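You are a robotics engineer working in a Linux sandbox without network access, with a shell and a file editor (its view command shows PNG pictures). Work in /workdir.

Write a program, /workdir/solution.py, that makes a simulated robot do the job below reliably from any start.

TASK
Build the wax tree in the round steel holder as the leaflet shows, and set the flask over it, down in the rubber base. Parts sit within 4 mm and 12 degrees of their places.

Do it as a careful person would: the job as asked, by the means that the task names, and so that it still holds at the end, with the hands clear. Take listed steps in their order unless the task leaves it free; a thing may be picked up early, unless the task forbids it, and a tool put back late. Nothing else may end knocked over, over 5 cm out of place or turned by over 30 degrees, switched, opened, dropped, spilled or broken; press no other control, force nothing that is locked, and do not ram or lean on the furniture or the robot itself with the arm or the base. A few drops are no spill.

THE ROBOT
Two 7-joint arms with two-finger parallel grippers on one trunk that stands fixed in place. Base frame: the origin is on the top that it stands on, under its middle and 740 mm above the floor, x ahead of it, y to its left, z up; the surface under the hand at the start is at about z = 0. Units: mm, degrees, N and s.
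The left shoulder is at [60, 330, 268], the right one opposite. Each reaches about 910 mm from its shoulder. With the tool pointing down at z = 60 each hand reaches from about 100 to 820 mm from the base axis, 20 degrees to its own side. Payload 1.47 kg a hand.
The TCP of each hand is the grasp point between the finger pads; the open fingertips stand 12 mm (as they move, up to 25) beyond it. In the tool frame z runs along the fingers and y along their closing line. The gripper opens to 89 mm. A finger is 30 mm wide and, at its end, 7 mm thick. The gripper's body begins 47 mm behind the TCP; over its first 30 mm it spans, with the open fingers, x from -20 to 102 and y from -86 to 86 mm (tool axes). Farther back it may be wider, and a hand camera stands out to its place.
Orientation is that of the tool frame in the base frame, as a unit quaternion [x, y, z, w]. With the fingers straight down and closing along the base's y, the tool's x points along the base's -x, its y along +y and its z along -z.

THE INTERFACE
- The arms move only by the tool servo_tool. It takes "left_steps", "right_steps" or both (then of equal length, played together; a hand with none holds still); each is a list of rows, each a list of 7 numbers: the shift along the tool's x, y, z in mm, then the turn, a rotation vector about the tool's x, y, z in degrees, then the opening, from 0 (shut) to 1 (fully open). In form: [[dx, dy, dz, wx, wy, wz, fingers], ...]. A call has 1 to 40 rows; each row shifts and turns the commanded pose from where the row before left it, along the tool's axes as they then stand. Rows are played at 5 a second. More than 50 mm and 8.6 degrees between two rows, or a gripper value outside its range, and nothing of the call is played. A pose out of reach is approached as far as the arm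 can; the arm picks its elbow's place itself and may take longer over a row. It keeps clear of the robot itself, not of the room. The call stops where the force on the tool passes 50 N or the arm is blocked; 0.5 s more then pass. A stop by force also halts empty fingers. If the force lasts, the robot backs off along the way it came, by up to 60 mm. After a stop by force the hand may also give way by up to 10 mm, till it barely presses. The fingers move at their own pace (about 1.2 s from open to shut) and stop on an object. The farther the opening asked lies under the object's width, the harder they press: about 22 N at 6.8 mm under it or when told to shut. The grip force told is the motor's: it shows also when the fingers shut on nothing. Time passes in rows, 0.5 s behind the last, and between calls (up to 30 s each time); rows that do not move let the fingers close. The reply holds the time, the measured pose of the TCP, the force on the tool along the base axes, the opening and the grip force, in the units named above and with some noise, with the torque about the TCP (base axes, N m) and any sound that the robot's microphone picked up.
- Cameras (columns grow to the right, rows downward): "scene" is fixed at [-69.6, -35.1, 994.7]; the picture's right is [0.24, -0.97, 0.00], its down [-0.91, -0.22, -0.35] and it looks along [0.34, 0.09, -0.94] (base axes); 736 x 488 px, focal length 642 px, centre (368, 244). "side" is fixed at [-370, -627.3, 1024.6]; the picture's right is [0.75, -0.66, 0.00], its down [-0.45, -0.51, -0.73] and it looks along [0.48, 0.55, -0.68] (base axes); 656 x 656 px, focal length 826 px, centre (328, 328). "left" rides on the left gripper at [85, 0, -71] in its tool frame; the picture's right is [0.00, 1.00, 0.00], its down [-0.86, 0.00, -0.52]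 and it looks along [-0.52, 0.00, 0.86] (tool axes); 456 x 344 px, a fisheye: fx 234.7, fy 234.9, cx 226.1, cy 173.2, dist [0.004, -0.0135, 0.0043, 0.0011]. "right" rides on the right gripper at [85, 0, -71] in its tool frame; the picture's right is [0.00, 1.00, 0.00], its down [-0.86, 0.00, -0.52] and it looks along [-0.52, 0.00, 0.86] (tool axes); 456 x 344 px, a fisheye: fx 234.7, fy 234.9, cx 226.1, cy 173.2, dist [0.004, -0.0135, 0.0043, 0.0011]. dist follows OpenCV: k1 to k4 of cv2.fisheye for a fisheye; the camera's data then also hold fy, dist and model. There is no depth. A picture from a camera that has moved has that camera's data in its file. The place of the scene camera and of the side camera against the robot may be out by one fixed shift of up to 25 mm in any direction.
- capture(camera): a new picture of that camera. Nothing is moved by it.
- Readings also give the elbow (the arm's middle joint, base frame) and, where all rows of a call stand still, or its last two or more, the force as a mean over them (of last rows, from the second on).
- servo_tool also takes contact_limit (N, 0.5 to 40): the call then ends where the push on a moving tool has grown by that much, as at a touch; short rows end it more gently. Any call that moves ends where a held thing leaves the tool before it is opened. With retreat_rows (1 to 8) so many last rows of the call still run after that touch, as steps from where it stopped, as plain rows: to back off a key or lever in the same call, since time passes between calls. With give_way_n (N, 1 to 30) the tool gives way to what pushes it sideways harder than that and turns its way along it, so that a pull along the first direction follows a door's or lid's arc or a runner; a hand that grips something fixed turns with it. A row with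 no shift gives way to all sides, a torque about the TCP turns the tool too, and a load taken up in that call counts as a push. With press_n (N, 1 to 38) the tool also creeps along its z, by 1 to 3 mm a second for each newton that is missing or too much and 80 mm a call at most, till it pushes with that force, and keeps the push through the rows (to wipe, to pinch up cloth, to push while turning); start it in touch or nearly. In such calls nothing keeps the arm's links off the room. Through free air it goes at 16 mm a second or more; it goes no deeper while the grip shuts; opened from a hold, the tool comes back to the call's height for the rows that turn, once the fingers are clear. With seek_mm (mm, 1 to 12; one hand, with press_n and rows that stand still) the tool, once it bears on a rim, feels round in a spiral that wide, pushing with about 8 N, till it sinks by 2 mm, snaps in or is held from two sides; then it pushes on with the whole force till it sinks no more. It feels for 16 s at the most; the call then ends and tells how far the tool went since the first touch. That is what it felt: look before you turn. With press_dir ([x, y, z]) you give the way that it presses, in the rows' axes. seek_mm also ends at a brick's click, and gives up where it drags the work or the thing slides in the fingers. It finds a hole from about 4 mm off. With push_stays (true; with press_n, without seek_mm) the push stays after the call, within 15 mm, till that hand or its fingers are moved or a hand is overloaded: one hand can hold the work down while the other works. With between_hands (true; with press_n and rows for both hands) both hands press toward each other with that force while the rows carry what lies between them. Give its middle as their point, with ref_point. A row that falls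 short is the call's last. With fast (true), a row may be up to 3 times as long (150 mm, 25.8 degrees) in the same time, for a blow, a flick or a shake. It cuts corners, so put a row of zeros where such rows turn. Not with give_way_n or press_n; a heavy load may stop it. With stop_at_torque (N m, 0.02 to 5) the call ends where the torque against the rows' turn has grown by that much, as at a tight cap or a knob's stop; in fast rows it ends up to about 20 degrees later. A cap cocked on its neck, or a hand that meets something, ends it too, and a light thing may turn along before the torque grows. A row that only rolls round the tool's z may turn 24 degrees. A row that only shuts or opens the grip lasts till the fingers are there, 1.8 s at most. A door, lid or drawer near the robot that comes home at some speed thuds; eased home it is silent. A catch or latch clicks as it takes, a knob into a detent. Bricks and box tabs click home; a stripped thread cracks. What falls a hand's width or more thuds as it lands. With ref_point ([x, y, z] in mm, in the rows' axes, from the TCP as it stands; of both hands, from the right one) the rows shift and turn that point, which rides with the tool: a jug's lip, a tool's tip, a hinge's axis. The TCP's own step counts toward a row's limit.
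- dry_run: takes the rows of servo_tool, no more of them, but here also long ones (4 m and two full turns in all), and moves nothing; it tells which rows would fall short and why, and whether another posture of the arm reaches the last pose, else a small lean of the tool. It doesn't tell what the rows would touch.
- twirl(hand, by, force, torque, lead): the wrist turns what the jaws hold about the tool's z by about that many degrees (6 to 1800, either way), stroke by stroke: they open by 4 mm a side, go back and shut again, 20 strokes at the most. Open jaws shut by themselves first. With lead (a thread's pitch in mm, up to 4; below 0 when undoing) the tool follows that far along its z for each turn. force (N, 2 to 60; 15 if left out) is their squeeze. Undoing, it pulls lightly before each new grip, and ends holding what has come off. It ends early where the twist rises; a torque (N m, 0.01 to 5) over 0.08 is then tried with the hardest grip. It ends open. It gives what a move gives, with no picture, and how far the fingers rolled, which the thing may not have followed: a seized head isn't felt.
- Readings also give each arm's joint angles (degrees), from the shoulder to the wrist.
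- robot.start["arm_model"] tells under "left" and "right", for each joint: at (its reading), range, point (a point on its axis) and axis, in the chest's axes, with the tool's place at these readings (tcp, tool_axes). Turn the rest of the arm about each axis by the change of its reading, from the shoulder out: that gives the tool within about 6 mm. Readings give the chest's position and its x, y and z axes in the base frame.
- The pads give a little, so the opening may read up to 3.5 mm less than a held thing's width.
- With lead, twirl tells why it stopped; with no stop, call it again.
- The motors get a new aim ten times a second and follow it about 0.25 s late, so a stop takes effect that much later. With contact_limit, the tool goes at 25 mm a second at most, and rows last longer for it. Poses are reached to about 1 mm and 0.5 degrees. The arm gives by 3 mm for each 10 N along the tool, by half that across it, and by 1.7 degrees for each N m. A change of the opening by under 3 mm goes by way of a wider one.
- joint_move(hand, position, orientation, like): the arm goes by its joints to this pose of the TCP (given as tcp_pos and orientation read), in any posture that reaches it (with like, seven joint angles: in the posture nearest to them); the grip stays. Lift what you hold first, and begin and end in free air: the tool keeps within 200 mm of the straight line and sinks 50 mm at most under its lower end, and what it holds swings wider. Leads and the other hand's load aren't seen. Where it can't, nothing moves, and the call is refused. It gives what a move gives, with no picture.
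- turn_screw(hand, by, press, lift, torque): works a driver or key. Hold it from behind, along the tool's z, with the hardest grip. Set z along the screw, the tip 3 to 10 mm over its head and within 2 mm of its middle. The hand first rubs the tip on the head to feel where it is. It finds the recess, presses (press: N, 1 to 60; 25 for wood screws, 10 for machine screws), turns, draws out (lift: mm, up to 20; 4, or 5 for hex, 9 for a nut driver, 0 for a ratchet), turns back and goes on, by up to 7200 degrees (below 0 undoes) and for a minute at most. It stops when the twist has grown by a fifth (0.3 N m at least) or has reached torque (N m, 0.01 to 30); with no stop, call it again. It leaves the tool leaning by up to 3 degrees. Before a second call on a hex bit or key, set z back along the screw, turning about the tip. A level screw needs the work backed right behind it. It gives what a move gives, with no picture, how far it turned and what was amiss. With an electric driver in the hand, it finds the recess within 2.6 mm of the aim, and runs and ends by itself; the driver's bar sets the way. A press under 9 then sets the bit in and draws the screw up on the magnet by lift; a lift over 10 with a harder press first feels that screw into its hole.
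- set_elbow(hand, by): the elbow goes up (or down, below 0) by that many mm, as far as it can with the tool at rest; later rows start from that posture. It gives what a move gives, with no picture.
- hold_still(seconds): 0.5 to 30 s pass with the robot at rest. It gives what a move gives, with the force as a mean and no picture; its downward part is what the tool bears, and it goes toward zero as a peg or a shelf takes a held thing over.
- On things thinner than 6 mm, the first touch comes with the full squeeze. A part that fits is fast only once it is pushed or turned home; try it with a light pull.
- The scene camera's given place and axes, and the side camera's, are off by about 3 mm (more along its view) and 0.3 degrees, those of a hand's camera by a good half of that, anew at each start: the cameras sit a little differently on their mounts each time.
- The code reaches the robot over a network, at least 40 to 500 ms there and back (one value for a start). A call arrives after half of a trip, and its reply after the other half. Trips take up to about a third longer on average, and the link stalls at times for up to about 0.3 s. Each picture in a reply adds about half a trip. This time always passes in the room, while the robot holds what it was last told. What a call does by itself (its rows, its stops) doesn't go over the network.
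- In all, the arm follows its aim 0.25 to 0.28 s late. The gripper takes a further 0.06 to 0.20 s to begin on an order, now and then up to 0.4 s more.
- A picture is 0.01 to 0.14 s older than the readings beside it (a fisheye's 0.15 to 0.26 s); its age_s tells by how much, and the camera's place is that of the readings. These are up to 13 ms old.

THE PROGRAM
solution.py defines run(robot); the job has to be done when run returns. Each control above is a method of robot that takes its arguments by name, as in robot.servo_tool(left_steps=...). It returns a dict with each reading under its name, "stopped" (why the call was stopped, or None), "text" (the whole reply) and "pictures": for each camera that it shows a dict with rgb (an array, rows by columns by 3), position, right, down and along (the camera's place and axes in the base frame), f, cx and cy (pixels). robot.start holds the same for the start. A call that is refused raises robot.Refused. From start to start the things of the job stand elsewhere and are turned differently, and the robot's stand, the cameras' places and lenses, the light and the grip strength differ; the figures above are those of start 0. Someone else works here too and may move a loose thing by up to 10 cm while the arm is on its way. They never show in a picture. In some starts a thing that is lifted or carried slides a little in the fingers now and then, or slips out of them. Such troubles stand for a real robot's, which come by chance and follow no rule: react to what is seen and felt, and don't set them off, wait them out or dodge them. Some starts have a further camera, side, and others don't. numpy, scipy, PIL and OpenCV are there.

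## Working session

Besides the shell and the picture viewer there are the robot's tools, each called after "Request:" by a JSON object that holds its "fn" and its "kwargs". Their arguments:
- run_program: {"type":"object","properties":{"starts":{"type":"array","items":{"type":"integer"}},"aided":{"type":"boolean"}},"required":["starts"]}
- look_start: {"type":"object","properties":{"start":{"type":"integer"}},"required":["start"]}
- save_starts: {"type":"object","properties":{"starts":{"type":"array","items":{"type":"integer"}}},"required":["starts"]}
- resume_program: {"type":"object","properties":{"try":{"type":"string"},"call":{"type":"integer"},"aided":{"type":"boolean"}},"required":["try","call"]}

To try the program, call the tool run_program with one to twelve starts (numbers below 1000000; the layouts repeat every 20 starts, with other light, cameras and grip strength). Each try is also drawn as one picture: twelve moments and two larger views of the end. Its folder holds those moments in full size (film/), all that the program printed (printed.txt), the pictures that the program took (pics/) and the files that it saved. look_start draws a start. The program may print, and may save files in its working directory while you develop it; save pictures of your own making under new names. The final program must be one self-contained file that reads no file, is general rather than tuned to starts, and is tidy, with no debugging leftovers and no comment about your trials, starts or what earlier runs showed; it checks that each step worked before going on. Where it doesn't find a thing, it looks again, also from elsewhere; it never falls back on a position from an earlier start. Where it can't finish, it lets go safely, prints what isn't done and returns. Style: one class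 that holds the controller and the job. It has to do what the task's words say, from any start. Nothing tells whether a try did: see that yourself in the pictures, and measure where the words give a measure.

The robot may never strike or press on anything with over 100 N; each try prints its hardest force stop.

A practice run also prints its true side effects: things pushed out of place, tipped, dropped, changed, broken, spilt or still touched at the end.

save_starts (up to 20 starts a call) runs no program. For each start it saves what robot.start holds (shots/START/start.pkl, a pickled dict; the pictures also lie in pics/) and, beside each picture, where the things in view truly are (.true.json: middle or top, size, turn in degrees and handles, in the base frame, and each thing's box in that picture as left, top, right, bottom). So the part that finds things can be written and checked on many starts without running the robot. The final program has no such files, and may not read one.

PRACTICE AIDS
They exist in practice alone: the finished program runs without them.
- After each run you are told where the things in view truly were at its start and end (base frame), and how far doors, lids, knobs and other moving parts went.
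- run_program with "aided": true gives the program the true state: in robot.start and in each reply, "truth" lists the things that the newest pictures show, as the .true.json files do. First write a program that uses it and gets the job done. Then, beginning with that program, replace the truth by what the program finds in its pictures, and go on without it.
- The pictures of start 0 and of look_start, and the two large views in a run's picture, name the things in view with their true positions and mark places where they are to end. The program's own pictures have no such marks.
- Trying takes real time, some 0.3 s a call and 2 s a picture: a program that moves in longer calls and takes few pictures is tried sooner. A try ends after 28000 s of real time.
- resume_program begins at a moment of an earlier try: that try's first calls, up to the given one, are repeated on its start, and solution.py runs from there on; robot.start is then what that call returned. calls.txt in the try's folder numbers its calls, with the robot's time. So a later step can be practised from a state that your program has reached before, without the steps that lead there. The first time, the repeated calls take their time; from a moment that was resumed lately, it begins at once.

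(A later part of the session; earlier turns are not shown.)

```bash
cd /workdir && cat src/4_motion.py
```

```text
class Setback(Exception):
    """A step did not work out; the job looks again and tries once more."""


class WaxTreeJob:
    # ------------------------------------------------------------ state and readings

    def __init__(self, robot):
        self.robot = robot
        self.readings = robot.start
        self.aim = {hand: self.tool(hand) for hand in HANDS}
        self.jaws = {hand: min(self.opening(hand), 89) for hand in HANDS}
        self.load, self.trail = {hand: None for hand in HANDS}, {hand: [] for hand in HANDS}
        self.mount = {hand: inv(self.tool(hand)) @ given_camera(robot.start["pictures"][hand])
                      for hand in HANDS}
        self.things, self.tree, self.holes, self.lost = [], {}, [], {}
        self.failed, self.awkward = [], []
        self.holder, self.floor = np.array([290.0, -20, 0]), 145
        self.random = np.random.default_rng(0)
        self.furnish(None)

    def tool(self, hand):
        R = Rotation.from_quat(self.readings[hand + "_orientation"]).as_matrix()
        return pose(R, self.readings[hand + "_tcp_pos"])

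    def joints(self, hand):
        return np.array(self.readings[hand + "_joint angles"], float)

    def opening(self, hand):
        return self.readings[hand + "_gripper_width"]

    # ------------------------------------------------------------ free room

    def furnish(self, holder):
        """Sets up what stands fixed; until the holder is found, at its nearest possible place."""
        x, y = (225, -85) if holder is None else holder[:2]
        self.walls = np.array([x + 400, y + 555])
        slope = np.linspace(0, 1, 36)[:, None] * [165, 0, 262]
        edge = np.outer(np.arange(y - 760, y + (400 if holder is None else 245), 9.0), Y)
        leaflets = (edge[:, None] + slope).reshape(-1, 3) + (x + 183) * X
        side = 50 if holder is None else y
        neighbour = box_skin((x - 150, side - 560, 0), (x + 190, side - 345, 85), 10)
        mast = [turned_skin([(52, 0), (52, 100)], 6), box_skin((-110, -28, 98), (74, 28, 122), 6),
                turned_skin([(26, 120), (26, 900)], 20), box_skin((-300, 0, 120), (-40, 0, 900), 45)]
        feet = [turned_skin([(65, 0), (65, 14), (50, 14)], 6) + SHOULDER * [1, side, 0] for side in (1, -1)]
        self.fixed = np.concatenate([leaflets, neighbour, *mast, *feet])
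        self.survey_room()

    def room_without(self, thing):
        return np.concatenate([self.fixed, *(skin_of(t) for t in self.things if t is not thing)])

    def survey_room(self):
        """Gathers the points that the arms must keep clear of."""
        self.room = self.room_without(None)
        self.tall = cKDTree(self.room[self.room[:, 2] > 48])

    def arm_gaps(self, hand, q, other):
        """The spare room of an arm in each posture, with the other arm in the given one."""
        C = forward(hand, q)[1]
        arm = (LINK > 0) & (LINK < 6)
        room = self.tall.query(C[:, arm], distance_upper_bound=120)[0]
        room = np.minimum(room, C[:, arm, 2] - 45) - RADIUS[arm]
        walls = (self.walls - C[:, LINK > 0, :2]).min(2) - RADIUS[LINK > 0]
        rear = C[:, LINK > 4, 0] + 170
        i, j = np.nonzero((LINK - LINK[:, None] > 2) & (LINK[:, None] < 4))
        itself = norm(C[:, i] - C[:, j], axis=2) - RADIUS[i] - RADIUS[j] - 6 * (LINK[i] > 0) * (LINK[j] == 6)
        D = forward(OTHER[hand], other)[1][0]
        apart = norm(C[:, 5:, None] - D, axis=3) - RADIUS[5:, None] - RADIUS - 30 * (LINK > 0)
        return np.min([room.min(1) - 8, walls.min(1), rear.min(1), itself.min(1), apart.min((1, 2))], axis=0)

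    @staticmethod
    def hand_gaps(T, boxes, points):
        """The spare room of boxes that ride on a tool pose, against points and the table."""
        tips = apply(T, corners(boxes))
        low, high = tips.min((0, 1)) - 25, tips.max((0, 1)) + 25
        near = points[((points > low) & (points < high)).all(1)]
        return np.minimum(box_gaps(boxes, apply(inv(T), near)), tips[..., 2].min(1))

    def postures(self, hand, T, other=PARKED):
        """The free postures for a tool pose and what each costs, the best first."""
        q = inverse(hand, T)
        cost = 0.1 * (np.maximum(0, abs(q - EASY) - EASY_SPAN) ** 2).sum(1)
        cost += abs(q) @ [0.1, 0, 0.2, 0, 0.3, 0, 0] + 0.3 * abs(q - self.joints(hand)).max(1)
        q, cost = q[cost < 400], cost[cost < 400]
        if not len(q):
            return q, cost
        gap = self.arm_gaps(hand, q, other)
        cost += 3 * np.maximum(0, 25 - gap) + 0.3 * max(0, MIRROR[hand][1, 1] * T[1, 3] - 120)
        order = [k for k in np.argsort(cost) if gap[k] > 0]
        return q[order], cost[order]

    @staticmethod
    def posture_near(hand, T, like):
        q = inverse(hand, T, spare=2)
        if len(q):
            best = q[norm(q - like, axis=1).argmin()]
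            return best if abs(best - like).max() < 45 else None
        return None

    # ------------------------------------------------------------ long moves

    def carried_boxes(self, hand):
        boxes, load = hand_boxes(self.opening(hand)), self.load[hand]
        if load is None:
            return boxes
        return np.concatenate([boxes, bounds(skin_of(load))])

    def spare_room(self, hand, q):
        """For each posture in turn: the room above the floor height, for the arm, and for the hand."""
        boxes, tools = self.carried_boxes(hand), forward(hand, q)[0]
        above = (tools[:, 2, :3] @ corners(boxes).reshape(-1, 3).T).min(1) + tools[:, 2, 3] - self.floor
        for T, height, gap in zip(tools, above, self.arm_gaps(hand, q, self.joints(OTHER[hand]))):
            yield height, gap, self.hand_gaps(T, boxes, self.room).min() - 20

    def advance_to(self, hand, a, b, ends):
        """The farthest free posture on the straight way from a to b; less room is asked near the ends."""
        length = norm(np.diff(forward(hand, np.linspace(a, b, 9))[1], axis=0), axis=2).max(1).sum()
        q = np.linspace(a, b, int(length / 18) + 3)
        away = norm(forward(hand, q)[1][:, None, LINK == 6] - ends.centres[:, LINK == 6], axis=3).max(2)
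        asked = np.minimum(0, (ends.gaps + away[..., None] / 10 - 2).min(1))
        for k, gaps in enumerate(self.spare_room(hand, q)):
            if (gaps < asked[k]).any():
                return q[max(0, k - 2)]
        return b

    def waypoints(self, hand, trees):
        """Postures for two trees to grow towards in turn: over their roots first, then at random."""
        roots = [tree[0][0] for tree in trees]
        for lift, root in itertools.product((45, 110, 190), roots):
            yield self.posture_near(hand, shifted(forward(hand, root)[0][0], lift * Z), root)
        for q in (PARKED, *self.trail[hand][-3:]):
            yield from (q, q)
        for tree in 250 * trees:
            mixed = np.choose(self.random.integers(3, size=7), [*roots, PARKED])
            centre = tree[self.random.integers(len(tree))][-1] if self.random.random() < 0.6 else mixed
            yield np.clip(self.random.normal(centre, self.random.uniform(8, 35)), LOW + 5, HIGH - 5)

    def route(self, hand, goal):
        """Postures that lead freely from the present one to the goal, or None."""
        both = np.array([self.joints(hand), goal])
        ends = SimpleNamespace(centres=forward(hand, both)[1], gaps=np.array(list(self.spare_room(hand, both))))

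        def grow(tree, target):
            branch = min(tree, key=lambda way: norm(way[-1] - target))
            q = self.advance_to(hand, branch[-1], target, ends)
            if q is target or abs(q - branch[-1]).max() > 2:
                tree.append([*branch, q])
                return q
            return None

        trees = [[both[0]]], [[goal]]
        for k, target in enumerate(itertools.chain([both[0]], self.waypoints(hand, trees))):
            reached = None if target is None else grow(trees[1 - k % 2], target)
            if reached is not None and grow(trees[k % 2], reached) is reached:
                return self.shortened(hand, trees[0][-1] + trees[1][-1][-2::-1], ends)
        return None

    def shortened(self, hand, way, ends):
        """The postures of a way without the first and those that can be passed by."""
        if len(way) == 1:
            return []
        for k in range(len(way) - 1, 0, -1):
            if k == 1 or self.advance_to(hand, way[0], way[k], ends) is way[k]:
                return [way[k], *self.shortened(hand, way[k:], ends)]

    def follow_route(self, hand, way):
        for q in way:
            self.trail[hand].append(self.joints(hand))
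            self.swing(hand, self.joints(hand), q)

    def swing(self, hand, a, b):
        """One leg by the joints, halved until it is near a straight line and the robot accepts it."""
        T = forward(hand, np.linspace(a, b, 13))[0]
        P = T[:, :3, 3]
        bow = norm(P - np.linspace(P[0], P[-1], 13), axis=1).max()
        if bow < 150 and P[:, 2].min() > min(P[0, 2], P[-1, 2]) - 35:
            with contextlib.suppress(self.robot.Refused):
                self.readings = self.robot.joint_move(
                    hand=hand, position=P[-1].tolist(), like=b.tolist(),
                    orientation=Rotation.from_matrix(T[-1, :3, :3]).as_quat().tolist())
                self.aim[hand] = self.tool(hand) if self.readings["stopped"] else T[-1]
                if self.readings["stopped"]:
                    raise Setback(f"the {hand} arm was stopped on its way")
                return
        if abs(a - b).max() < 12:
            raise Setback(f"the {hand} arm refused a move")
        self.swing(hand, a, (a + b) / 2)
        self.swing(hand, (a + b) / 2, b)

    def travel(self, hand, goal, then=()):
        """Goes to a posture. The other arm makes way for it and for the postures to follow."""
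        other = OTHER[hand]
        room = self.arm_gaps(hand, np.array([goal, *then]), self.joints(other)).min()
        way = self.route(hand, goal) if room > 0 or self.is_parked(other) else None
        if way is None and not self.is_parked(other):
            self.park(other)
            way = self.route(hand, goal)
        if way is None:
            self.failed.append((hand, forward(hand, [goal, *then][-1])[0][0]))
            raise Setback(f"no free way for the {hand} arm")
        self.follow_route(hand, way)

    def is_parked(self, hand):
        return abs(self.joints(hand) - PARKED).max() < 3

    def park(self, hand):
        if not self.is_parked(hand):
            way = self.route(hand, PARKED)
            if way is None:
                raise Setback(f"no free way to park the {hand} arm")
            self.follow_route(hand, way)

    # ------------------------------------------------------------ short moves

    def rows(self, hand, start, T, step):
        spin, shift = turn_vector(start[:3, :3].T @ T[:3, :3]), T[:3, 3] - start[:3, 3]
        n = int(min(36, max(1, np.ceil(norm(shift) / step), np.ceil(norm(spin) / 8))))
        return [[*((start[:3, :3] @ turn(spin * k / n)).T @ shift / n).tolist(),
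                 *(spin / n).tolist(), float(self.jaws[hand] / 89)] for k in range(n)]

    def slide(self, hand, T, step=20, still=0, **options):
        """A straight move; tells whether it was stopped on the way."""
        rows = self.rows(hand, self.aim[hand], T, step)
        rows += [[0] * 6 + rows[-1][6:]] * still
        self.readings = self.robot.servo_tool(**{hand + "_steps": rows}, **options)
        stopped = bool(self.readings["stopped"])
        astray = norm(self.tool(hand)[:3, 3] - T[:3, 3]) > 3
        self.aim[hand] = self.tool(hand) if stopped or astray else T
        return stopped

    def steer(self, hand, T, point):
        """A careful straight move, corrected for where a point of the tool frame has come to be."""
        if self.slide(hand, T, step=10, contact_limit=4):
            return True
        for _ in range(3):
            error = apply(T, point) - apply(self.tool(hand), point)
            if norm(error[:2]) > 0.6:
                self.slide(hand, shifted(self.aim[hand], error * [0.5, 0.5, 0]))
        return False

    def set_jaws(self, hand, opening, still=1):
        self.jaws[hand] = float(np.clip(opening, 0, 89))
        self.slide(hand, self.aim[hand], still=still)
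```

```bash
cd /workdir && cat src/5_stock.py src/6_look.py
```

```text
    # ------------------------------------------------------------ finding the things

    def all_of(self, kind):
        return [thing for thing in self.things if thing.kind == kind]

    def forget(self, thing):
        self.things = [other for other in self.things if other is not thing]

    def give_up(self, thing):
        """Notes that a thing is no longer where it was."""
        self.forget(thing)
        self.tree = {name: part for name, part in self.tree.items() if part is not thing}
        self.lost[thing.kind] = middle_of(thing) * [1, 1, 0]

    def on_table(self, place):
        """Whether a place belongs to this job, rather than to the leaflet or the job next door."""
        x, y = place[:2] - self.holder[:2]
        robot = min(norm(place[:2] - foot) - radius for *foot, radius in FOOTPRINTS)
        return robot > 0 and -345 < y < 560 and -50 < place[0] and x < (185 if y < 245 else 400)

    def ground(self, kind, place):
        """The height of what a thing at this place stands on."""
        for thing in self.things:
            x, y, _ = apply(inv(thing.T), place)
            if thing.kind in ("rack", "block") and kind not in ROUND and kind != "rack":
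                if (np.abs([x, y]) < SHAPES[thing.kind].points.max(0)[:2]).all():
                    return 14.2
            elif thing.kind == "base" and kind not in ROUND and np.hypot(x, y) < 50:
                return thing.T[2, 3] + 5
        return 4 if kind != "holder" and norm(place[:2] - self.holder[:2]) < 55 else 0

    def resting(self, kind, R, place):
        """The pose of a thing that rests in this attitude with its middle over the place."""
        model, ground = SHAPES[kind], self.ground(kind, place)
        in_hole = kind in RINGS and R[2, 2] > 0.9 and ground > 10
        height = (IN_RACK if in_hole else ground) - (model.points @ R[2]).min()
        return pose(R, [*(place - R @ model.middle)[:2], height])

    def sightings(self, thing, views):
        """The nearest few views that show the thing unhidden."""
        model = SHAPES[thing.kind]
        points, middle = apply(thing.T, model.skin[::len(model.skin) // 40]), middle_of(thing)
        share, reach = (0.55, 520) if model.size > 50 else (0.85, 400)
        flasks = [(flask.T, np.array([[(-47, -47, 0), (47, 47, 130)]]))
                  for flask in self.all_of("flask") if thing.kind != "flask"]
        ranked = [(norm(view.camera[:3, 3] - middle), in_sight(view, points, flasks).mean(), view)
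                  for view in views]
        ranked = sorted((r for r in ranked if r[0] < reach and r[1] > share), key=lambda r: r[0] / r[1] ** 2)
        return [view for _, _, view in ranked[:4]]

    def settle(self, thing, views):
        """Fits a thing to the views that show it, and scores how well it agrees with them."""
        views = self.sightings(thing, views)
        if not views:
            return
        if not thing.leans:
            fit([thing], views, [FLAT], (6, 4, 3, 2, 1.5) if SHAPES[thing.kind].size > 50 else (4, 2.5, 1.5))
        if thing.leans or (thing.T[2, 2] < 0.7 and self.touches(thing)
                           and likeness(views[0], thing.kind, thing.T, 3)[0] > 0.5):
            self.fit_leaning(thing, views[:3] + thing.views)
        thing.score = np.mean([likeness(view, thing.kind, thing.T)[0] for view in views[:3]])

    def touches(self, thing):
        skin = skin_of(thing)
        others = [skin_of(other) for other in self.things if other is not thing
                  and norm(middle_of(other) - middle_of(thing)) < SHAPES[other.kind].size + 30]
        if not others:
            return False
        others = np.concatenate(others)
        others = others[others[:, 2] > skin[:, 2].min() + 2, :2]
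        return len(others) > 0 and cKDTree(others).query(skin[:, :2])[0].min() < 1.5

    def fit_leaning(self, thing, views):
        """Fits a part that may rest on another, starting from several attitudes."""
        middle = SHAPES[thing.kind].middle
        starts = [thing.T]
        if not thing.leans:
            starts += [shifted(thing.T @ pose(turn(lean), middle) @ pose(p=-middle), 5 * Z)
                       for lean in (0 * X, 22 * X, -22 * X, 22 * Z, -22 * Z)]
        trials = [new_thing(thing.kind, likeness(views[0], thing.kind, T, 6)[1]) for T in starts]
        for trial in trials:
            fit([trial], views, [FREE], (3, 2, 1.5, 1.5))
            if len(views) == 1:
                self.drop_along(trial, middle_of(trial) - views[0].camera[:3, 3])
        best = max(trials, key=lambda trial: agreement(views, trial))
        if thing.leans or agreement(views, best) > agreement(views, thing) + 0.03:
            thing.T, thing.leans = best.T, True

    def drop_along(self, thing, line):
        """Moves a thing along a line of sight until its lowest point is on the ground."""
        lowest = min(skin_of(thing), key=lambda point: point[2])
        thing.T = shifted(thing.T, line * (self.ground(thing.kind, lowest) - lowest[2]) / line[2])

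    def guess(self, view, pixel, colour, views):
        """The thing that best explains a patch of colour."""
        trials = []
        for kind, model in SHAPES.items():
            if model.colour != colour or kind == "block":
                continue
            in_rack = self.ground(kind, at_height(view, pixel, 33)) > 10
            stances = [(0, model.period)] * bool(kind != "signet" or in_rack)
            stances += [(LYING[kind], 360 if model.period else 180)] if kind in LYING else []
            for lean, span in stances:
                place = at_height(view, pixel, 5 if lean else model.middle[2] + IN_RACK * (kind in RINGS))
                search = int(min(20, 3 + 80 * model.size / norm(place - view.camera[:3, 3])))
                poses = [self.resting(kind, rz(yaw) @ rx(lean), place) for yaw in np.arange(0, span + 1, 14.4)]
                score, T = max((likeness(view, kind, T, search) for T in poses), key=lambda r: r[0])
                T = self.resting(kind, T[:3, :3], apply(T, model.middle))
                trials.append((score - 0.06 * (lean > 0 and kind != "signet"), kind, T))
        found = []
        for score, kind, T in sorted(trials, key=lambda r: -r[0])[:3]:
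            if score > max(0.5, max(r[0] for r in trials) - 0.15):
                found.append(new_thing(kind, likeness(view, kind, T, 4)[1]))
                self.settle(found[-1], views)
        return max(found, key=lambda t: t.score + 0.04 * t.T[2, 2], default=None)

    def admit(self, thing, confirmed):
        """Adds a newly seen thing; where that makes one too many, the least certain one goes."""
        same_colour = [t for t in self.things if SHAPES[t.kind].colour == SHAPES[thing.kind].colour]
        if not self.on_table(middle_of(thing)) or any(
                norm(middle_of(t) - middle_of(thing)) < 10 for t in same_colour):
            return False
        self.things.append(thing)
        confirmed.append(thing)
        held = sum(load is not None and load.kind == thing.kind for load in self.load.values())
        if len(self.all_of(thing.kind)) + held > COUNTS[thing.kind]:
            def certainty(t):
                distance = norm(middle_of(t) - middle_of(thing))
                return t.score if distance > 140 or any(t is c for c in confirmed) else 0.5 + distance / 4000
            self.forget(min((t for t in self.all_of(thing.kind) if not t.fixed), key=certainty))
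        return True

    def find_round(self, kind, views):
        trials = [new_thing(kind, pose(p=place)) for place in find_circles(views, *ROUND[kind])]
        for trial in trials:
            self.settle(trial, views)
        trials = [t for t in trials if t.score > 0.5 and (kind == "holder" or self.on_table(t.T[:3, 3]))]
        if trials:
            self.things.append(max(trials, key=lambda t: t.score + agreement(self.sightings(t, views), t)))

    def patches(self, view, colour, centre, radius):
        """Patches of a colour that no known thing explains, each with its distance from the camera."""
        known = [t for t in self.things if SHAPES[t.kind].colour == colour
                 or (colour == "olive" and t.kind in ("flask", "runner", "base", "band"))]
        mask = (colour_map(view, colour) > 0.5) & open_area(view) & ~covered(view, known, 3)
        mask = cv2.morphologyEx(mask.astype(np.uint8), cv2.MORPH_CLOSE, np.ones((3, 3)))
        _, _, stats, pixels = cv2.connectedComponentsWithStats(mask)
        for area, pixel in zip(stats[1:, 4], pixels[1:]):
            place = at_height(view, pixel, 12)
            distance = norm(place - view.camera[:3, 3])
            large = area * (distance / view.focal[0]) ** 2 > (4000 if colour == "wood" else 45)
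            if large and distance < 430 and self.on_table(place) and norm((place - centre)[:2]) < radius:
                yield distance, pixel

    def take_stock(self, views, centre=np.zeros(3), radius=np.inf):
        """Checks the loose things round a place against the views, and adds those that are new."""
        confirmed = []
        for thing in [t for t in self.things if not t.fixed]:
            near = norm((middle_of(thing) - centre)[:2]) < radius + SHAPES[thing.kind].size
            if near and self.sightings(thing, views):
                self.settle(thing, views)
                if thing.score < 0.5 and agreement(self.sightings(thing, views), thing) < 0.42:
                    self.give_up(thing)
                thing.score = max(thing.score, 0.6)
                confirmed.append(thing)
        for kind in ("flask", "base"):
            if not self.all_of(kind) and not any(t and t.kind == kind for t in self.load.values()):
                self.find_round(kind, views)
        for colour in ("wood", "red", "purple", "blue", "olive"):
            seeds = [(*patch, view) for view in views for patch in self.patches(view, colour, centre, radius)]
            for _, pixel, view in sorted(seeds, key=lambda seed: seed[0]):
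                known = [t for t in self.things if SHAPES[t.kind].colour == colour and t.kind != "block"]
                if not any(norm(project(view, middle_of(t)) - pixel) < 9 for t in known):
                    thing = self.guess(view, pixel, colour, views)
                    if thing and thing.score > 0.55:
                        self.admit(thing, confirmed)
        self.survey_room()
    # ------------------------------------------------------------ looking

    def view(self, hand):
        picture = self.robot.capture(camera=hand)["pictures"][hand]
        screens = [(self.tool(h), hand_boxes(self.opening(h))[:9 if h == hand else None]) for h in HANDS]
        return make_view(picture, hand, self.tool(hand) @ self.mount[hand], screens)

    def look(self, hand):
        self.readings = self.robot.hold_still(seconds=0.5)
        return self.view(hand)

    def aimed(self, hand, point, distance, yaw, tilt, off=20):
        """The tool pose whose camera sees a point at this distance, `off` degrees from the fingers' way."""
        R = tool_axes(yaw, tilt)
        return pose(R, point - R @ (distance * ry(-off) @ Z + self.mount[hand][:3, 3]))

    def viewpoint(self, hand, T):
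        """The best posture for a picture and its cost, which is infinite where there is none."""
        if self.hand_gaps(T, hand_boxes(89), self.room).min() > 15:
            for q, cost in zip(*self.postures(hand, T)):
                return q, cost
        return None, np.inf

    def look_from(self, hand, poses):
        """The views from those of the tool poses that the arm can reach."""
        views = []
        for T in poses:
            q = self.viewpoint(hand, T)[0]
            if q is not None:
                with contextlib.suppress(Setback):
                    self.travel(hand, q)
                    if self.jaws[hand] < 89:
                        self.set_jaws(hand, 89)
                    views.append(self.look(hand))
        return views

    def look_round(self, point, count, distance=180):
        """Views of a point from clearly different sides, by whichever hand gets there more easily."""
        options, views, turned = [], [], self.random.uniform(0, 45)
        for hand, yaw, tilt in itertools.product(HANDS, np.arange(turned, 360, 45), (10, -15)):
            T = self.aimed(hand, point, distance, yaw, tilt)
            cost = self.viewpoint(hand, T)[1] + 40 * self.is_parked(hand) + 40 * (tilt < 0)
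            options.append((cost, hand, T))
        for cost, hand, T in sorted(options, key=lambda option: option[0]):
            eye = (T @ self.mount[hand])[:3, 3]
            if cost < np.inf and len(views) < count and all(
                    angle(eye - point, view.camera[:3, 3] - point) > 33 for view in views):
                views += self.look_from(hand, [T])
        return views

    def overview(self, hand, stations):
        return self.look_from(hand, [self.aimed(hand, np.array(s[:3], float), 0, *s[3:]) for s in stations])

    def find_holder(self):
        views = []
        for hand, stations in itertools.product(("right", "left"), (slice(0, 2), slice(2, 5))):
            views += self.overview(hand, STATIONS[hand][stations])
            self.find_round("holder", views)
            if self.things:
                self.tree["holder"] = holder = self.things[0]
                holder.fixed, self.holder = True, holder.T[:3, 3]
                self.things.append(new_thing("block", pose(p=self.holder + BLOCK_PLACE), fixed=True))
                self.furnish(self.holder)
                return views
        raise Setback("the holder is not to be seen")

    def calibrate(self, views):
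        """Corrects the mounts of both cameras from views of the holder and the things near it."""
        holder = self.tree["holder"]
        near = [t for t in self.things if not t.fixed and not t.leans and t.score > 0.7
                and t.kind not in ("flask", "rack") and norm(middle_of(t) - self.holder) < 200]
        for things, reaches in (([holder], (9, 6, 4, 3, 2)), ([holder, *near], (2.5, 2, 1.5, 1.5))):
            for hand, change in fit(things, views, [FLAT] * len(things), reaches, HANDS).items():
                self.mount[hand] = self.mount[hand] @ change
        self.holder = holder.T[:3, 3]

    def survey(self):
        """Finds the holder and the parts, and calibrates the hands' cameras on them."""
        self.park("left")
        views = self.find_holder() + self.overview("right", STATIONS["right"][2:])
        views += self.overview("left", STATIONS["left"])
        self.take_stock(views)
        self.floor, close = 60, []
        for hand, side in (("left", -1), ("right", 1)):
            close += self.look_from(hand, [
                self.aimed(hand, self.holder + 5 * Z, 185, side * yaw, tilt, off) for yaw, tilt, off in
                ((-90, -20, 20), (-90, 25, 15), (180, 0, 15), (90, -20, 20), (90, 25, 15))])
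        self.calibrate(close)
        self.take_stock(close, self.holder, 130)
        self.search()
        self.find_holes()

    def missing(self):
        held = [load.kind for load in self.load.values() if load]
        return [kind for kind, count in COUNTS.items()
                if kind != "rack" and len(self.all_of(kind)) + held.count(kind) < count]

    def search(self):
        """Looks for what is missing: where it was last, round the holder, then all over the mat."""
        last = [self.lost[kind] for kind in self.missing() if kind in self.lost]
        spots = [(place, 3, 230) for place in (*last, self.holder + 20 * Z)]
        spots += [(np.array([x, y, 0.0]), 1, 260)
                  for y, x in itertools.product((20, 200, 380, 500, -160, -300), (420, 260, 110))]
        for place, count, distance in spots:
            if self.missing():
                known = list(self.things)
                self.take_stock(self.look_round(place, count, distance), place, 250)
                for thing in [t for t in self.loose() if t.score < 0.85 and all(t is not k for k in known)]:
                    self.examine(thing)

    def examine(self, thing):
        """Finds a thing anew from close by, from several sides."""
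        place = middle_of(thing)
        views = self.look_round(place, 3, 150 + SHAPES[thing.kind].size * 2)
        self.forget(thing)
        self.take_stock(views, place, 60)
        for other in self.things:
            if norm(middle_of(other) - place) < 40:
                other.views = views

    def spots_of(self, holes, view, reach):
        """Where the view shows those of the rack's holes that nothing hides, by their number."""
        view = self.unhidden(view, self.all_of("rack")[0], ())
        clear = ~covered(view, [thing for thing in self.things if thing.kind != "rack"], 6)
        spots = {k: dark_spot(view, hole, reach) for k, hole in enumerate(holes)
                 if in_sight(view, hole + circle(6, 0, n=6)).all()
                 and clear[tuple(project(view, hole).astype(int)[::-1])]}
        return {k: spot for k, spot in spots.items() if spot is not None}

    def find_holes(self):
        """Finds the empty holes of the rack from close by."""
        for rack in self.all_of("rack"):
            views = self.look_round(middle_of(rack), 2, 210)
            self.settle(rack, views)
            found, self.holes = [self.spots_of(apply(rack.T, RACK_HOLES), view, 7) for view in views], []
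            for k in range(len(RACK_HOLES)):
                spots = [spots[k] for spots in found if k in spots]
                if spots and np.ptp(spots, axis=0).max() < 2.5:
                    self.holes.append(np.mean(spots, axis=0))
            rack.fixed = len(self.holes) > 0

    def rack_shift(self, place, view):
        """How far the loose rack has shifted, as the holes close to a place show it."""
        holes = [hole for hole in self.holes if norm((hole - place)[:2]) < 50]
        shifts = [spot - holes[k] for k, spot in self.spots_of(holes, view, 3.5).items()]
        return np.mean(shifts, axis=0) if shifts else 0 * X

    def unhidden(self, view, part, others):
        """The view without what the held part and the higher of the other parts hide of this one."""
        for other in others:
            if other.T[2, 3] > part.T[2, 3] + 1 and other.kind != "runner":
                view = behind(view, other.T, SHAPES[other.kind].boxes)
        for hand, load in self.load.items():
            if load:
                view = behind(view, self.tool(hand) @ load.T, SHAPES[load.kind].boxes)
        return view

    def refit(self, name, *views):
        """Follows a part of the tree that has shifted or turned."""
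        part = self.tree[name]
        views = [self.unhidden(view, part, self.tree.values()) for view in views]
        self.follow(name, best_fit(part.kind, turns_of(part), views, SEATED))

    def follow(self, name, T):
        """Notes a new pose for a part of the tree and the rings on it."""
        change, self.tree[name].T = T @ inv(self.tree[name].T), T
        for seat in SEATS:
            if seat.on == name and seat.radius and seat.name in self.tree:
                self.tree[seat.name].T = change @ self.tree[seat.name].T
        self.survey_room()

    def lean_of(self, name, view):
        """How far a runner is tipped on its pin."""
        trial = new_thing("runner", self.tree[name].T)
        fit([trial], [self.unhidden(view, trial, self.tree.values())], [ROCKING], (5, 4, 3, 2, 1.5))
        return angle(trial.T[:3, 2], Z)

    def confirm(self, seat, views):
        """Whether the views show a part in its seat; if not, it counts as lost."""
        part = self.tree[seat.name]
        if max(likeness(view, part.kind, part.T, 4)[0] for view in views) < 0.6:
            self.give_up(part)
        return seat.name in self.tree

    def gauge(self, hand, views):
        """The held part's pose in the tool frame, from views in that frame; one view keeps its height."""
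        load = self.load[hand]
        frame = pose(ry(heading(load.T[[2, 0], 2])))
        starts, slack = turns_of(load), load.hold.slack * np.array([1, 1, 0.01, 1, 1, 1])
        if len(views) > 1:
            contact, slack = load.hold.contact, load.hold.slack
            starts += [pose(ry(pivot), contact + shift) @ shifted(load.T, -contact) for pivot, shift in
                       itertools.product((0, 12, -12), (0 * X, 4 * X, -4 * X, 4 * Z, -4 * Z))][1:]
        return frame @ best_fit(load.kind, inv(frame) @ starts, [seen_from(v, inv(frame)) for v in views], slack)

    def show(self, hand):
        """Measures the grip with both cameras; a part held by its edges is shown from two sides."""
        load, views = self.load[hand], []
        self.park(OTHER[hand])
        for q in SHOWN[:2 if load.hold.slack == BY_EDGES else 1]:
            self.travel(hand, q)
            self.check_held(hand)
            views += [seen_from(view, inv(self.tool(hand))) for view in (self.look(hand), self.view(OTHER[hand]))]
        load.T, load.unsure = shifted(self.gauge(hand, views), GAUGE_OFFSET), False

    def check_grip(self, hand, view):
        """Makes sure by the hand's own camera that the part has not slid in the fingers."""
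        load, eye = self.load[hand], self.mount[hand][:3, 3]
        T = self.gauge(hand, [seen_from(view, inv(self.tool(hand)))])
        points = np.outer([1, load.hold.slack == BY_EDGES], SHAPES[load.kind].middle)
        slid = max(np.radians(angle(a - eye, b - eye)) * norm(a - eye)
                   for a, b in zip(apply(T, points), apply(load.T, points)))
        self.slid = slid
        if slid > 1.3 and load.kind not in ROUND and load.misses < 1:
            load.unsure, load.misses = True, load.misses + 0.5
            raise Setback(f"the {load.kind} has slid in the fingers")
        if load.hold.slack == BY_SHAFT:
            load.T = T
```

```bash
cd /workdir && cat src/7_plan.py src/8_handle.py src/9_job.py
```

```text
    # ------------------------------------------------------------ choosing grips

    def place_of(self, seat):
        """Where a part's foot belongs, on its support as that now stands."""
        way = seat.yaw + self.bearing(seat.on) if seat.radius else 0
        return self.tree[seat.on].T[:3, 3] + rz(way) @ [seat.radius, 0, seat.height]

    def yaw_error(self, seat, T):
        return 0 if seat.yaw is None else wrap(heading(T[:, 0]) - seat.yaw, SHAPES[seat.kind].period)

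    def seat_goals(self, seat):
        """The poses in which a part may go into its seat. The heart can be turned afterwards."""
        step = {"runner": 72, "flask": 18, "long trunk": 18}.get(seat.kind, 180 if seat.radius else 30)
        poses = [pose(rz((seat.yaw or 0) + yaw), self.place_of(seat)) for yaw in range(0, 360, step)]
        return [new_goal(T, 90 * (abs(self.yaw_error(seat, T)) > 1), EXACT if seat.radius else FAIR,
                         seat.depth, seat.push, seat, 140 if seat.kind == "flask" else 55) for T in poses]

    def rack_goals(self, thing):
        """Poses well down in the free holes of the rack, where a ring can be gripped anew from above."""
        room, goals = self.room_without(thing), []
        room = cKDTree(room[room[:, 2] > 15.5, :2])
        for hole in self.holes if thing.kind in RINGS else ():
            free = room.query(hole[:2])[0]
            cost = 0.15 * norm(hole - [330, 100, 0]) + 4 * max(0, 28 - free) + max(0, 150 - norm(hole))
            if free > 17:
                goals += [new_goal(pose(rz(yaw), hole - 5.2 * Z), cost, FAIR, 5.2, 5)
                          for yaw in range(0, 360, 30)]
        return goals

    def table_goals(self, thing):
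        """Poses on free spots of the mat, from where the thing is easily taken up again."""
        model, room = SHAPES[thing.kind], self.room_without(thing)
        spots = np.stack(np.meshgrid(np.arange(190.0, 500, 15), np.arange(-300.0, 420, 15), [0]), -1)
        spots = spots.reshape(-1, 3)
        free = cKDTree(room[:, :2]).query(spots[:, :2])[0] - model.size
        cost = 0.2 * norm(spots - [330, 30, 0], axis=1) + 3 * np.maximum(0, 45 - free)
        cost[(free < 15) | (norm(spots - self.holder, axis=1) < 85 + model.size)] = np.inf
        leans = [0] * (thing.kind not in RINGS)
        leans += [LYING[thing.kind], -LYING[thing.kind]] if thing.kind in LYING else []
        goals, known = [], {}
        for _ in range(5):
            k = cost.argmin()
            for lean, yaw in itertools.product(leans, range(0, 360, 30) if cost[k] < np.inf else ()):
                T = self.resting(thing.kind, rz(yaw) @ rx(lean), spots[k])
                extra = self.righting_cost(thing.kind, T, room, known) if lean else 0
                goals.append(new_goal(T, cost[k] + extra + 200 * any(alike(T, A, 30, 25) for A in self.awkward)))
            cost[norm(spots - spots[k], axis=1) < 90] = np.inf
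        return goals

    def righting_cost(self, kind, T, room, known):
        """How hard it is to grip a lying part so that it can be set upright."""
        holds = [grasp for grasp in HOLDS[kind] if grasp.grade == FAIR and grasp.cost == 30
                 and grasp.grip[2, 2] < 0 and T[2, :3] @ grasp.grip[2, :3] < 0]
        ways = [self.access(hand, T @ inv(grasp.grip), grasp.opening, room, 55, known)
                for grasp in holds for hand in HANDS]
        return min((way.cost for way in ways if way), default=500)

    def goal_sets(self, part, seat):
        """Where a part may go, the most useful places first."""
        if part.kind == seat.kind:
            yield self.seat_goals(seat)
        yield self.rack_goals(part)
        yield self.table_goals(part)

    @staticmethod
    def way_out(T):
        """The steepest direction along the pads."""
        way = Z - T[:3, 1] * T[2, 1]
        return way / norm(way)

    def tightness(self, T, opening, room, rise):
        """What the lack of room costs when the hand comes down to T; infinite where it would touch."""
        boxes, way = hand_boxes(opening), self.way_out(T)
        spare = np.where(np.arange(len(boxes)) < 4, 0, 2.5)
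        if (self.hand_gaps(T, boxes, room) <= spare).any():
            return np.inf
        gap = min((self.hand_gaps(shifted(T, up * way), boxes, room) - spare).min()
                  for up in (3, *range(15, rise, 20)))
        gap = min(gap, self.hand_gaps(shifted(T, rise * way), hand_boxes(LOOKING), room).min() - 4)
        return 12 * max(0, 3.5 - gap) ** 2 if gap > 0.3 else np.inf

    def access(self, hand, T, opening, room, rise, known):
        """The postures at and above a tool pose, with their cost; `known` keeps earlier answers."""
        key = (opening, rise, (T.round(2) + 0).tobytes())
        if key not in known:
            known[key] = self.tightness(T, opening, room, rise)
        if (hand, key) not in known:
            known[hand, key] = None
            found = zip(*self.postures(hand, T)) if known[key] < np.inf else ()
            for q, cost in itertools.islice(found, 0, 20, 4):
                above = self.posture_near(hand, shifted(T, rise * self.way_out(T)), q)
                gap = 0 if above is None else self.arm_gaps(hand, above, PARKED)[0]
                if gap > 0:
                    cost += 2 * max(0, 20 - gap) + sum(30 * alike(F, T, 30, 181) + 100 * alike(F, T, 12, 15)
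                                                       for by, F in self.failed if by == hand)
                    known[hand, key] = SimpleNamespace(at=q, above=above, rise=rise, cost=cost + known[key] + 80 * (rise < 55))
                    break
        return known[hand, key]

    def best_goal(self, hand, grasp, grip, goals, known):
        """The cheapest goal for a part that is held so, as (cost, goal, access), or None.

        At a socket the camera should be over the runner.
        """
        best = None
        for goal in sorted(goals, key=lambda goal: goal.cost):
            T = goal.T @ inv(grip)
            cost = goal.cost + 150 * (T[:3, 0] @ goal.outward > 0)
            if T[2, 2] < -0.35 and grasp.grade >= goal.grade and (best is None or cost + 50 < best[0]):
                way = self.access(hand, T, grasp.opening, self.room, goal.rise, known)
                if way and (best is None or cost + way.cost < best[0]):
                    best = cost + way.cost, goal, way
        return best

    def plan(self, thing, goals):
        """The cheapest hand and hold that bring a thing to one of the goals, or None."""
        best, lowest, room, tried, known = None, np.inf, self.room_without(thing), {}, {}
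        least = min(goal.cost for goal in goals) + 35
        for grasp, hand in itertools.product(sorted(HOLDS[thing.kind], key=lambda grasp: grasp.cost), HANDS):
            T = thing.T @ inv(grasp.grip)
            if T[2, 2] > -0.35 or abs(T[2, 1]) > 0.6 or grasp.cost + 35 + least > lowest or all(
                    grasp.grade < goal.grade or goal.T[2, :3] @ grasp.grip[2, :3] > -0.35 for goal in goals):
                continue
            way = self.access(hand, T, grasp.opening, room, 55, tried)
            if not way and grasp.grade == ROUGH:
                way = self.access(hand, T, grasp.opening, room, 35, tried)
            if way and grasp.cost + way.cost + least < lowest:
                placing = self.best_goal(hand, grasp, grasp.grip, goals, known)
                if placing and grasp.cost + way.cost + placing[0] < lowest:
                    lowest = grasp.cost + way.cost + placing[0]
                    best = SimpleNamespace(thing=thing, hand=hand, hold=grasp, way=way, goal=placing[1], cost=lowest)
        return best

    def plan_turn(self, part, goal):
        """The cheapest hand and hold that turn a part in its seat without a change of posture, or None."""
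        room, known, moves = self.room_without(part), {}, []
        for grasp, hand in itertools.product(HOLDS[part.kind], HANDS):
            start, end = part.T @ inv(grasp.grip), goal @ inv(grasp.grip)
            way = start[2, 2] < -0.99 and self.access(hand, start, grasp.opening, room, 55, known)
            if way:
                roll = wrap(heading(part.T[:, 0]) - heading(goal[:, 0])) * MIRROR[hand][1, 1]
                q = self.posture_near(hand, end, way.at + roll * np.eye(7)[6])
                if q is not None and abs(q[6]) < 165:
                    cost = way.cost + 40 * self.is_parked(hand) + 0.3 * abs(q[6])
                    moves.append(SimpleNamespace(thing=part, hand=hand, hold=grasp, way=way, cost=cost))
        return min(moves, key=lambda move: move.cost, default=None)

    # ------------------------------------------------------------ handling

    def check_reach(self, hand, T):
        """Asks the robot whether it would follow a straight move."""
        reply = self.robot.dry_run(**{hand + "_steps": self.rows(hand, self.aim[hand], T, 10)})
        if "fall short" in reply["text"]:
            self.failed.append((hand, T))
            raise Setback(f"the {hand} arm cannot reach down there")

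    def rise(self, hand, by=55):
        T = self.aim[hand]
        self.slide(hand, shifted(T, by * self.way_out(T)), step=10)

    def close_on(self, move):
        """Comes down on a thing from above it, and grips it."""
        hand, thing, grasp = move.hand, move.thing, move.hold
        T = thing.T @ inv(grasp.grip)
        way = self.way_out(T)
        if self.tightness(T, grasp.opening, self.room_without(thing), move.way.rise) == np.inf:
            raise Setback(f"there is no room to grip the {thing.kind}")
        self.check_reach(hand, T)
        self.set_jaws(hand, grasp.opening, still=0)
        touched = self.steer(hand, shifted(T, 20 * way), grasp.contact) or self.slide(
            hand, shifted(self.aim[hand], (T[2, 3] - self.tool(hand)[2, 3]) * way), step=3, contact_limit=3)
        if self.tool(hand)[2, 3] - T[2, 3] < 2:
            if touched:
                self.rise(hand, 0.5)
            self.set_jaws(hand, 0)
            if abs(self.opening(hand) - grasp.width) < 2:
                off = inv(self.tool(hand)) @ thing.T - grasp.grip
                return shifted(grasp.grip, off[:3, 3] * [1, 0, 1])
        self.failed.append((hand, T))
        thing.views = []
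        self.withdraw(hand, grasp, move.way.rise)
        raise Setback(f"the {thing.kind} was not gripped")

    def hover(self, move):
        """Brings the empty hand over a thing, and looks."""
        if self.jaws[move.hand] != LOOKING:
            self.set_jaws(move.hand, LOOKING, still=0)
        self.travel(move.hand, move.way.above, [move.way.at])
        return self.look(move.hand)

    def withdraw(self, hand, grasp, by=55):
        self.set_jaws(hand, grasp.opening)
        self.rise(hand, by)
        self.set_jaws(hand, LOOKING, still=0)

    def pick(self, move):
        hand, thing = move.hand, move.thing
        before, view = thing.T, self.hover(move)
        self.take_stock([view], middle_of(thing), 130)
        if not self.sightings(thing, [view]):
            self.failed.append((hand, thing.T @ inv(move.hold.grip)))
            raise Setback(f"the {thing.kind} is hidden from the hand")
        if all(thing is not t for t in self.things) or not alike(before, thing.T, 8, 15) or (
                thing.leans and not thing.views):
            raise Setback(f"the {thing.kind} has moved")
        load = new_thing(thing.kind, self.close_on(move))
        load.hold, load.width, load.misses = move.hold, self.opening(hand), 0
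        load.unsure = move.goal.depth > 0 and move.hold.slack != BY_SHAFT and thing.kind != "flask"
        self.load[hand] = load
        self.awkward += [thing.T] * (move.goal.depth == 0)
        self.forget(thing)
        self.survey_room()
        self.rise(hand, move.way.rise)
        self.check_held(hand)

    def check_held(self, hand):
        if self.opening(hand) < max(0.4 * self.load[hand].width, 1):
            raise Setback(f"the {self.load[hand].kind} slipped out")

    def foot(self, hand):
        return (self.tool(hand) @ self.load[hand].T)[:3, 3]

    def let_go(self, hand):
        load = self.load[hand]
        thing = new_thing(load.kind, self.tool(hand) @ load.T)
        self.load[hand] = None
        self.things.append(thing)
        self.withdraw(hand, load.hold)
        return thing

    def deliver(self, hand, seat):
        """Takes the held part to its seat or, where that cannot be, to the rack or a free spot."""
        load = self.load[hand]
        hopeful = seat and load.misses < 4
        if hopeful and load.unsure:
            self.show(hand)
        for goals in self.goal_sets(load, seat) if hopeful else [self.table_goals(load)]:
            best = self.best_goal(hand, load.hold, load.T, goals, {})
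            if best:
                _, goal, way = best
                self.travel(hand, way.above, [way.at])
                self.check_held(hand)
                return self.insert(hand, goal) if goal.depth else self.set_down(hand, goal)
        raise Setback(f"there is no place for the {load.kind}")

    def set_down(self, hand, goal):
        T = shifted(goal.T @ inv(self.load[hand].T), -3 * Z)
        self.check_reach(hand, T)
        if not self.slide(hand, shifted(T, 15 * Z), step=10, contact_limit=3):
            self.slide(hand, T, step=2, contact_limit=2.5)
        self.check_held(hand)
        self.leave_loose(hand, goal)

    def leave_loose(self, hand, goal):
        thing = self.let_go(hand)
        thing.T = self.resting(thing.kind, goal.T[:3, :3], middle_of(thing))
        self.take_stock([self.look(hand)], middle_of(thing), 60)

    def insert(self, hand, goal):
        """Puts the held part into a hole of the rack or into its seat, and lets go."""
        load, seat, view = self.load[hand], goal.seat, self.look(hand)
        self.check_grip(hand, view)
        if not seat:
            goal.T = shifted(goal.T, self.rack_shift(goal.T[:3, 3], view))
        elif load.kind not in ROUND:
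            self.refit(seat.on, view)
            goal.T = pose(goal.T[:3, :3], self.place_of(seat))
        self.check_reach(hand, goal.T @ inv(load.T))
        if not (self.socket_in(hand, goal) if seat and seat.radius else self.press_in(hand, goal)):
            load.misses, load.unsure = load.misses + 1, load.kind not in ROUND
            self.holes = [hole for hole in self.holes if norm((hole - goal.T[:3, 3])[:2]) > 5]
            self.rise(hand, goal.rise)
            raise Setback(f"the {load.kind} did not go in")
        if not seat:
            return self.leave_loose(hand, goal)
        self.tree[seat.name] = part = self.let_go(hand)
        part.fixed, part.T = True, pose(rz(heading(part.T[:, 0])), self.place_of(seat))
        self.inspect(hand, seat)

    def press_in(self, hand, goal):
        """Feels for the mouth of a firm hole and pushes the part home; tells whether it got there."""
        load = self.load[hand]
        T, foot = goal.T @ inv(load.T), load.T[:3, 3]
        for probe in PROBES:
            self.steer(hand, shifted(T, probe + (goal.depth + 2.5) * Z), foot)
            left = self.foot(hand)[2] - goal.T[2, 3]
            for k, force in enumerate(np.minimum((3, 5, 8, 25, 25), goal.push)):
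                self.slide(hand, shifted(self.aim[hand], -(left + 0.5 + 0.3 * force) * Z),
                           step=0.2 * force, contact_limit=float(force))
                self.check_held(hand)
                left = self.foot(hand)[2] - goal.T[2, 3]
                if left < 1 or (left > goal.depth - 0.7 and (k > 0 or not goal.seat)):
                    break
            if left < 2 or left > goal.depth + 3:
                return left < 2
            self.slide(hand, shifted(self.aim[hand], (goal.depth + 2.5 - left) * Z), step=3)
        return False

    def socket_in(self, hand, goal):
        """Lowers a ring into its socket, and turns the runner to its bearing with it.

        The runner is too light to be felt: a stem that lands on the rim tips it instead. On the
        outer rim that brings the hole under the stem, so the aim is a little outside the middle.
        """
        load, seat = self.load[hand], goal.seat
        T, foot, runner = goal.T @ inv(load.T), load.T[:3, 3], self.tree[seat.on]
        for outside in (0.7, 1.5, 0):
            if self.steer(hand, shifted(T, outside * goal.outward + (seat.depth + 1.5) * Z), foot):
                return False
            self.slide(hand, shifted(self.aim[hand], (goal.T[2, 3] + 3 - self.foot(hand)[2]) * Z), step=1)
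            if self.lean_of(seat.on, self.look(hand)) < 4.5:
                break
            self.slide(hand, shifted(self.aim[hand], (seat.depth - 1) * Z), step=1)
        else:
            return False
        self.follow(seat.on, pose(rz(heading(runner.T[:, 0]) - self.bearing(seat.on)), runner.T[:3, 3]))
        self.slide(hand, shifted(self.aim[hand], self.place_of(seat) + 0.5 * Z - self.foot(hand)), step=1)
        self.check_held(hand)
        return True

    def bearing(self, name):
        """How far a runner is turned from where the leaflet shows it."""
        return wrap(heading(self.tree[name].T[:, 0]) - 180, 72)

    def inspect(self, hand, seat):
        """Checks that the part stands in its seat, after the hand has left it."""
        view = self.look(hand)
        self.refit(seat.on if seat.radius else seat.name, view)
        if not self.confirm(seat, [view]):
            raise Setback(f"the {seat.name} is not in its place")

    def is_askew(self, seat):
        off = abs(self.yaw_error(seat, self.tree[seat.name].T))
        if seat.radius:
            return off > 6 or (seat.name.endswith("5") and abs(self.bearing(seat.on)) > 2.5)
        return off > (10 if seat.kind == "runner" else 5)

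    def square_up(self, seat):
        """Turns a part in its seat; a ring takes its runner along to the right bearing."""
        part = self.tree[seat.name]
        support = self.tree[seat.on]
        R = rz(heading(part.T[:, 0]) - self.yaw_error(seat, part.T))
        place = support.T[:3, 3] + rz(seat.yaw) @ [seat.radius, 0, seat.height]
        move = self.plan_turn(part, pose(R, place))
        if move is None:
            raise Setback(f"the {seat.name} cannot be turned")
        hand = move.hand
        self.refit(seat.on if seat.radius else seat.name, self.hover(move))
        grip = self.close_on(move)
        self.slide(hand, shifted(pose(R, place) @ inv(grip), 0.3 * Z), step=2, contact_limit=8)
        turned = self.tool(hand) @ grip
        self.withdraw(hand, move.hold)
        if seat.radius:
            self.follow(seat.on, pose(rz(heading(support.T[:, 0]) - self.bearing(seat.on)), support.T[:3, 3]))
        part.T = pose(rz(heading(turned[:, 0])), self.place_of(seat))
        self.inspect(hand, seat)

    # ------------------------------------------------------------ the job

    def loose(self, kind=None):
        return [t for t in self.things if not t.fixed and t.kind != "rack" and kind in (None, t.kind)]

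    def strays(self, seat):
        """What lies in the holder or close against it, and has to go before the base comes."""
        return [t for t in self.loose() if seat.kind == "base" and t.kind not in ROUND
                and norm((skin_of(t) - self.holder)[:, :2], axis=1).min() < (72 if t.T[2, 2] < 0.7 else 62)]

    def choose(self, parts, seat):
        """The move that brings one of the parts furthest towards the seat, or None."""
        parts = sorted(parts, key=lambda part: norm(middle_of(part) - self.holder))
        for sets in itertools.zip_longest(*(self.goal_sets(part, seat) for part in parts), fillvalue=[]):
            moves = []
            for part, goals in zip(parts, sets):
                if goals and not any(move.cost < 170 for move in moves):
                    moves += filter(None, [self.plan(part, goals)])
            if moves:
                return min(moves, key=lambda move: move.cost)
        return None

    def fetch(self, seat):
        """Picks up a part for the seat, or one that first has to be put elsewhere."""
        strays = self.strays(seat)
        parts = strays or self.loose(seat.kind)
        if not parts:
            self.search()
            if not self.loose(seat.kind):
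                raise Setback(f"no {seat.kind} is to be seen")
            return
        for part in parts:
            if part.leans and not part.views:
                self.examine(part)
                return
        if not self.holes and seat.radius:
            self.find_holes()
        move = self.choose(parts, seat)
        if move is None:
            self.examine(parts[self.random.integers(len(parts))])
            raise Setback(f"there is no way to grip the {parts[0].kind}")
        self.pick(move)

    def advance(self, seat):
        """Takes the next step towards filling a seat; tells whether it is filled."""
        holding = [hand for hand in HANDS if self.load[hand]]
        if holding:
            self.deliver(holding[0], seat)
        elif seat.name not in self.tree:
            self.fetch(seat)
        elif self.is_askew(seat):
            self.square_up(seat)
        else:
            return True
        return False

    def recover(self):
        """After a setback: notes what has slipped out, and looks for it."""
        self.readings = self.robot.hold_still(seconds=0.5)
        for hand in HANDS:
            if self.load[hand] and self.opening(hand) < max(0.4 * self.load[hand].width, 1):
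                self.lost[self.load[hand].kind] = self.foot(hand) * [1, 1, 0]
                self.load[hand] = None
                self.rise(hand, 40)
                self.search()

    def fill(self, seat):
        trouble = "it would not stay in place"
        for _ in range(32):
            try:
                if self.advance(seat):
                    return
            except Setback as setback:
                trouble = setback
                self.recover()
        raise Setback(trouble)

    def review(self, stage):
        """Checks the top parts of a stage from several sides; tells whether all are as they should be."""
        seats = [seat for seat in stage if seat.radius or seat.kind in ("heart", "flask")]
        views = self.look_round(self.place_of(seats[0]) * Z + self.holder + 20 * Z, 3, 170 + 90 * (len(seats) < 2))
        if not views:
            return True
        self.refit(seats[0].on if seats[0].radius else seats[0].name, *views)
        for seat in seats:
            if self.confirm(seat, views) and seat.yaw is not None:
                part = self.tree[seat.name]
                T = best_fit(part.kind, [part.T], views, ROCKING)
                part.T = pose(rz(heading(T[:, 0])), part.T[:3, 3])
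        return all(seat.name in self.tree and not self.is_askew(seat) for seat in seats)

    def build(self, stage):
        for checked in (False, False, True):
            for seat in stage:
                self.fill(seat)
            if checked or self.review(stage):
                return

    def empty(self, hand):
        """Puts down what the hand still holds: on a free spot, or else where it is."""
        for _ in range(3):
            with contextlib.suppress(Setback):
                if self.load[hand]:
                    self.deliver(hand, None)
        if self.load[hand]:
            self.slide(hand, shifted(self.aim[hand], -self.foot(hand)[2] * Z), step=10, contact_limit=2)
            self.let_go(hand)

    def work(self):
        try:
            self.survey()
            for stage in STAGES:
                self.build(stage)
        except Setback as setback:
            print(f"Stopped: {setback}. Not done:", ", ".join(s.name for s in SEATS if s.name not in self.tree))
        for hand in HANDS:
            self.empty(hand)
        for hand in HANDS:
            with contextlib.suppress(Setback):
                self.park(hand)


def run(robot):
    WaxTreeJob(robot).work()
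```

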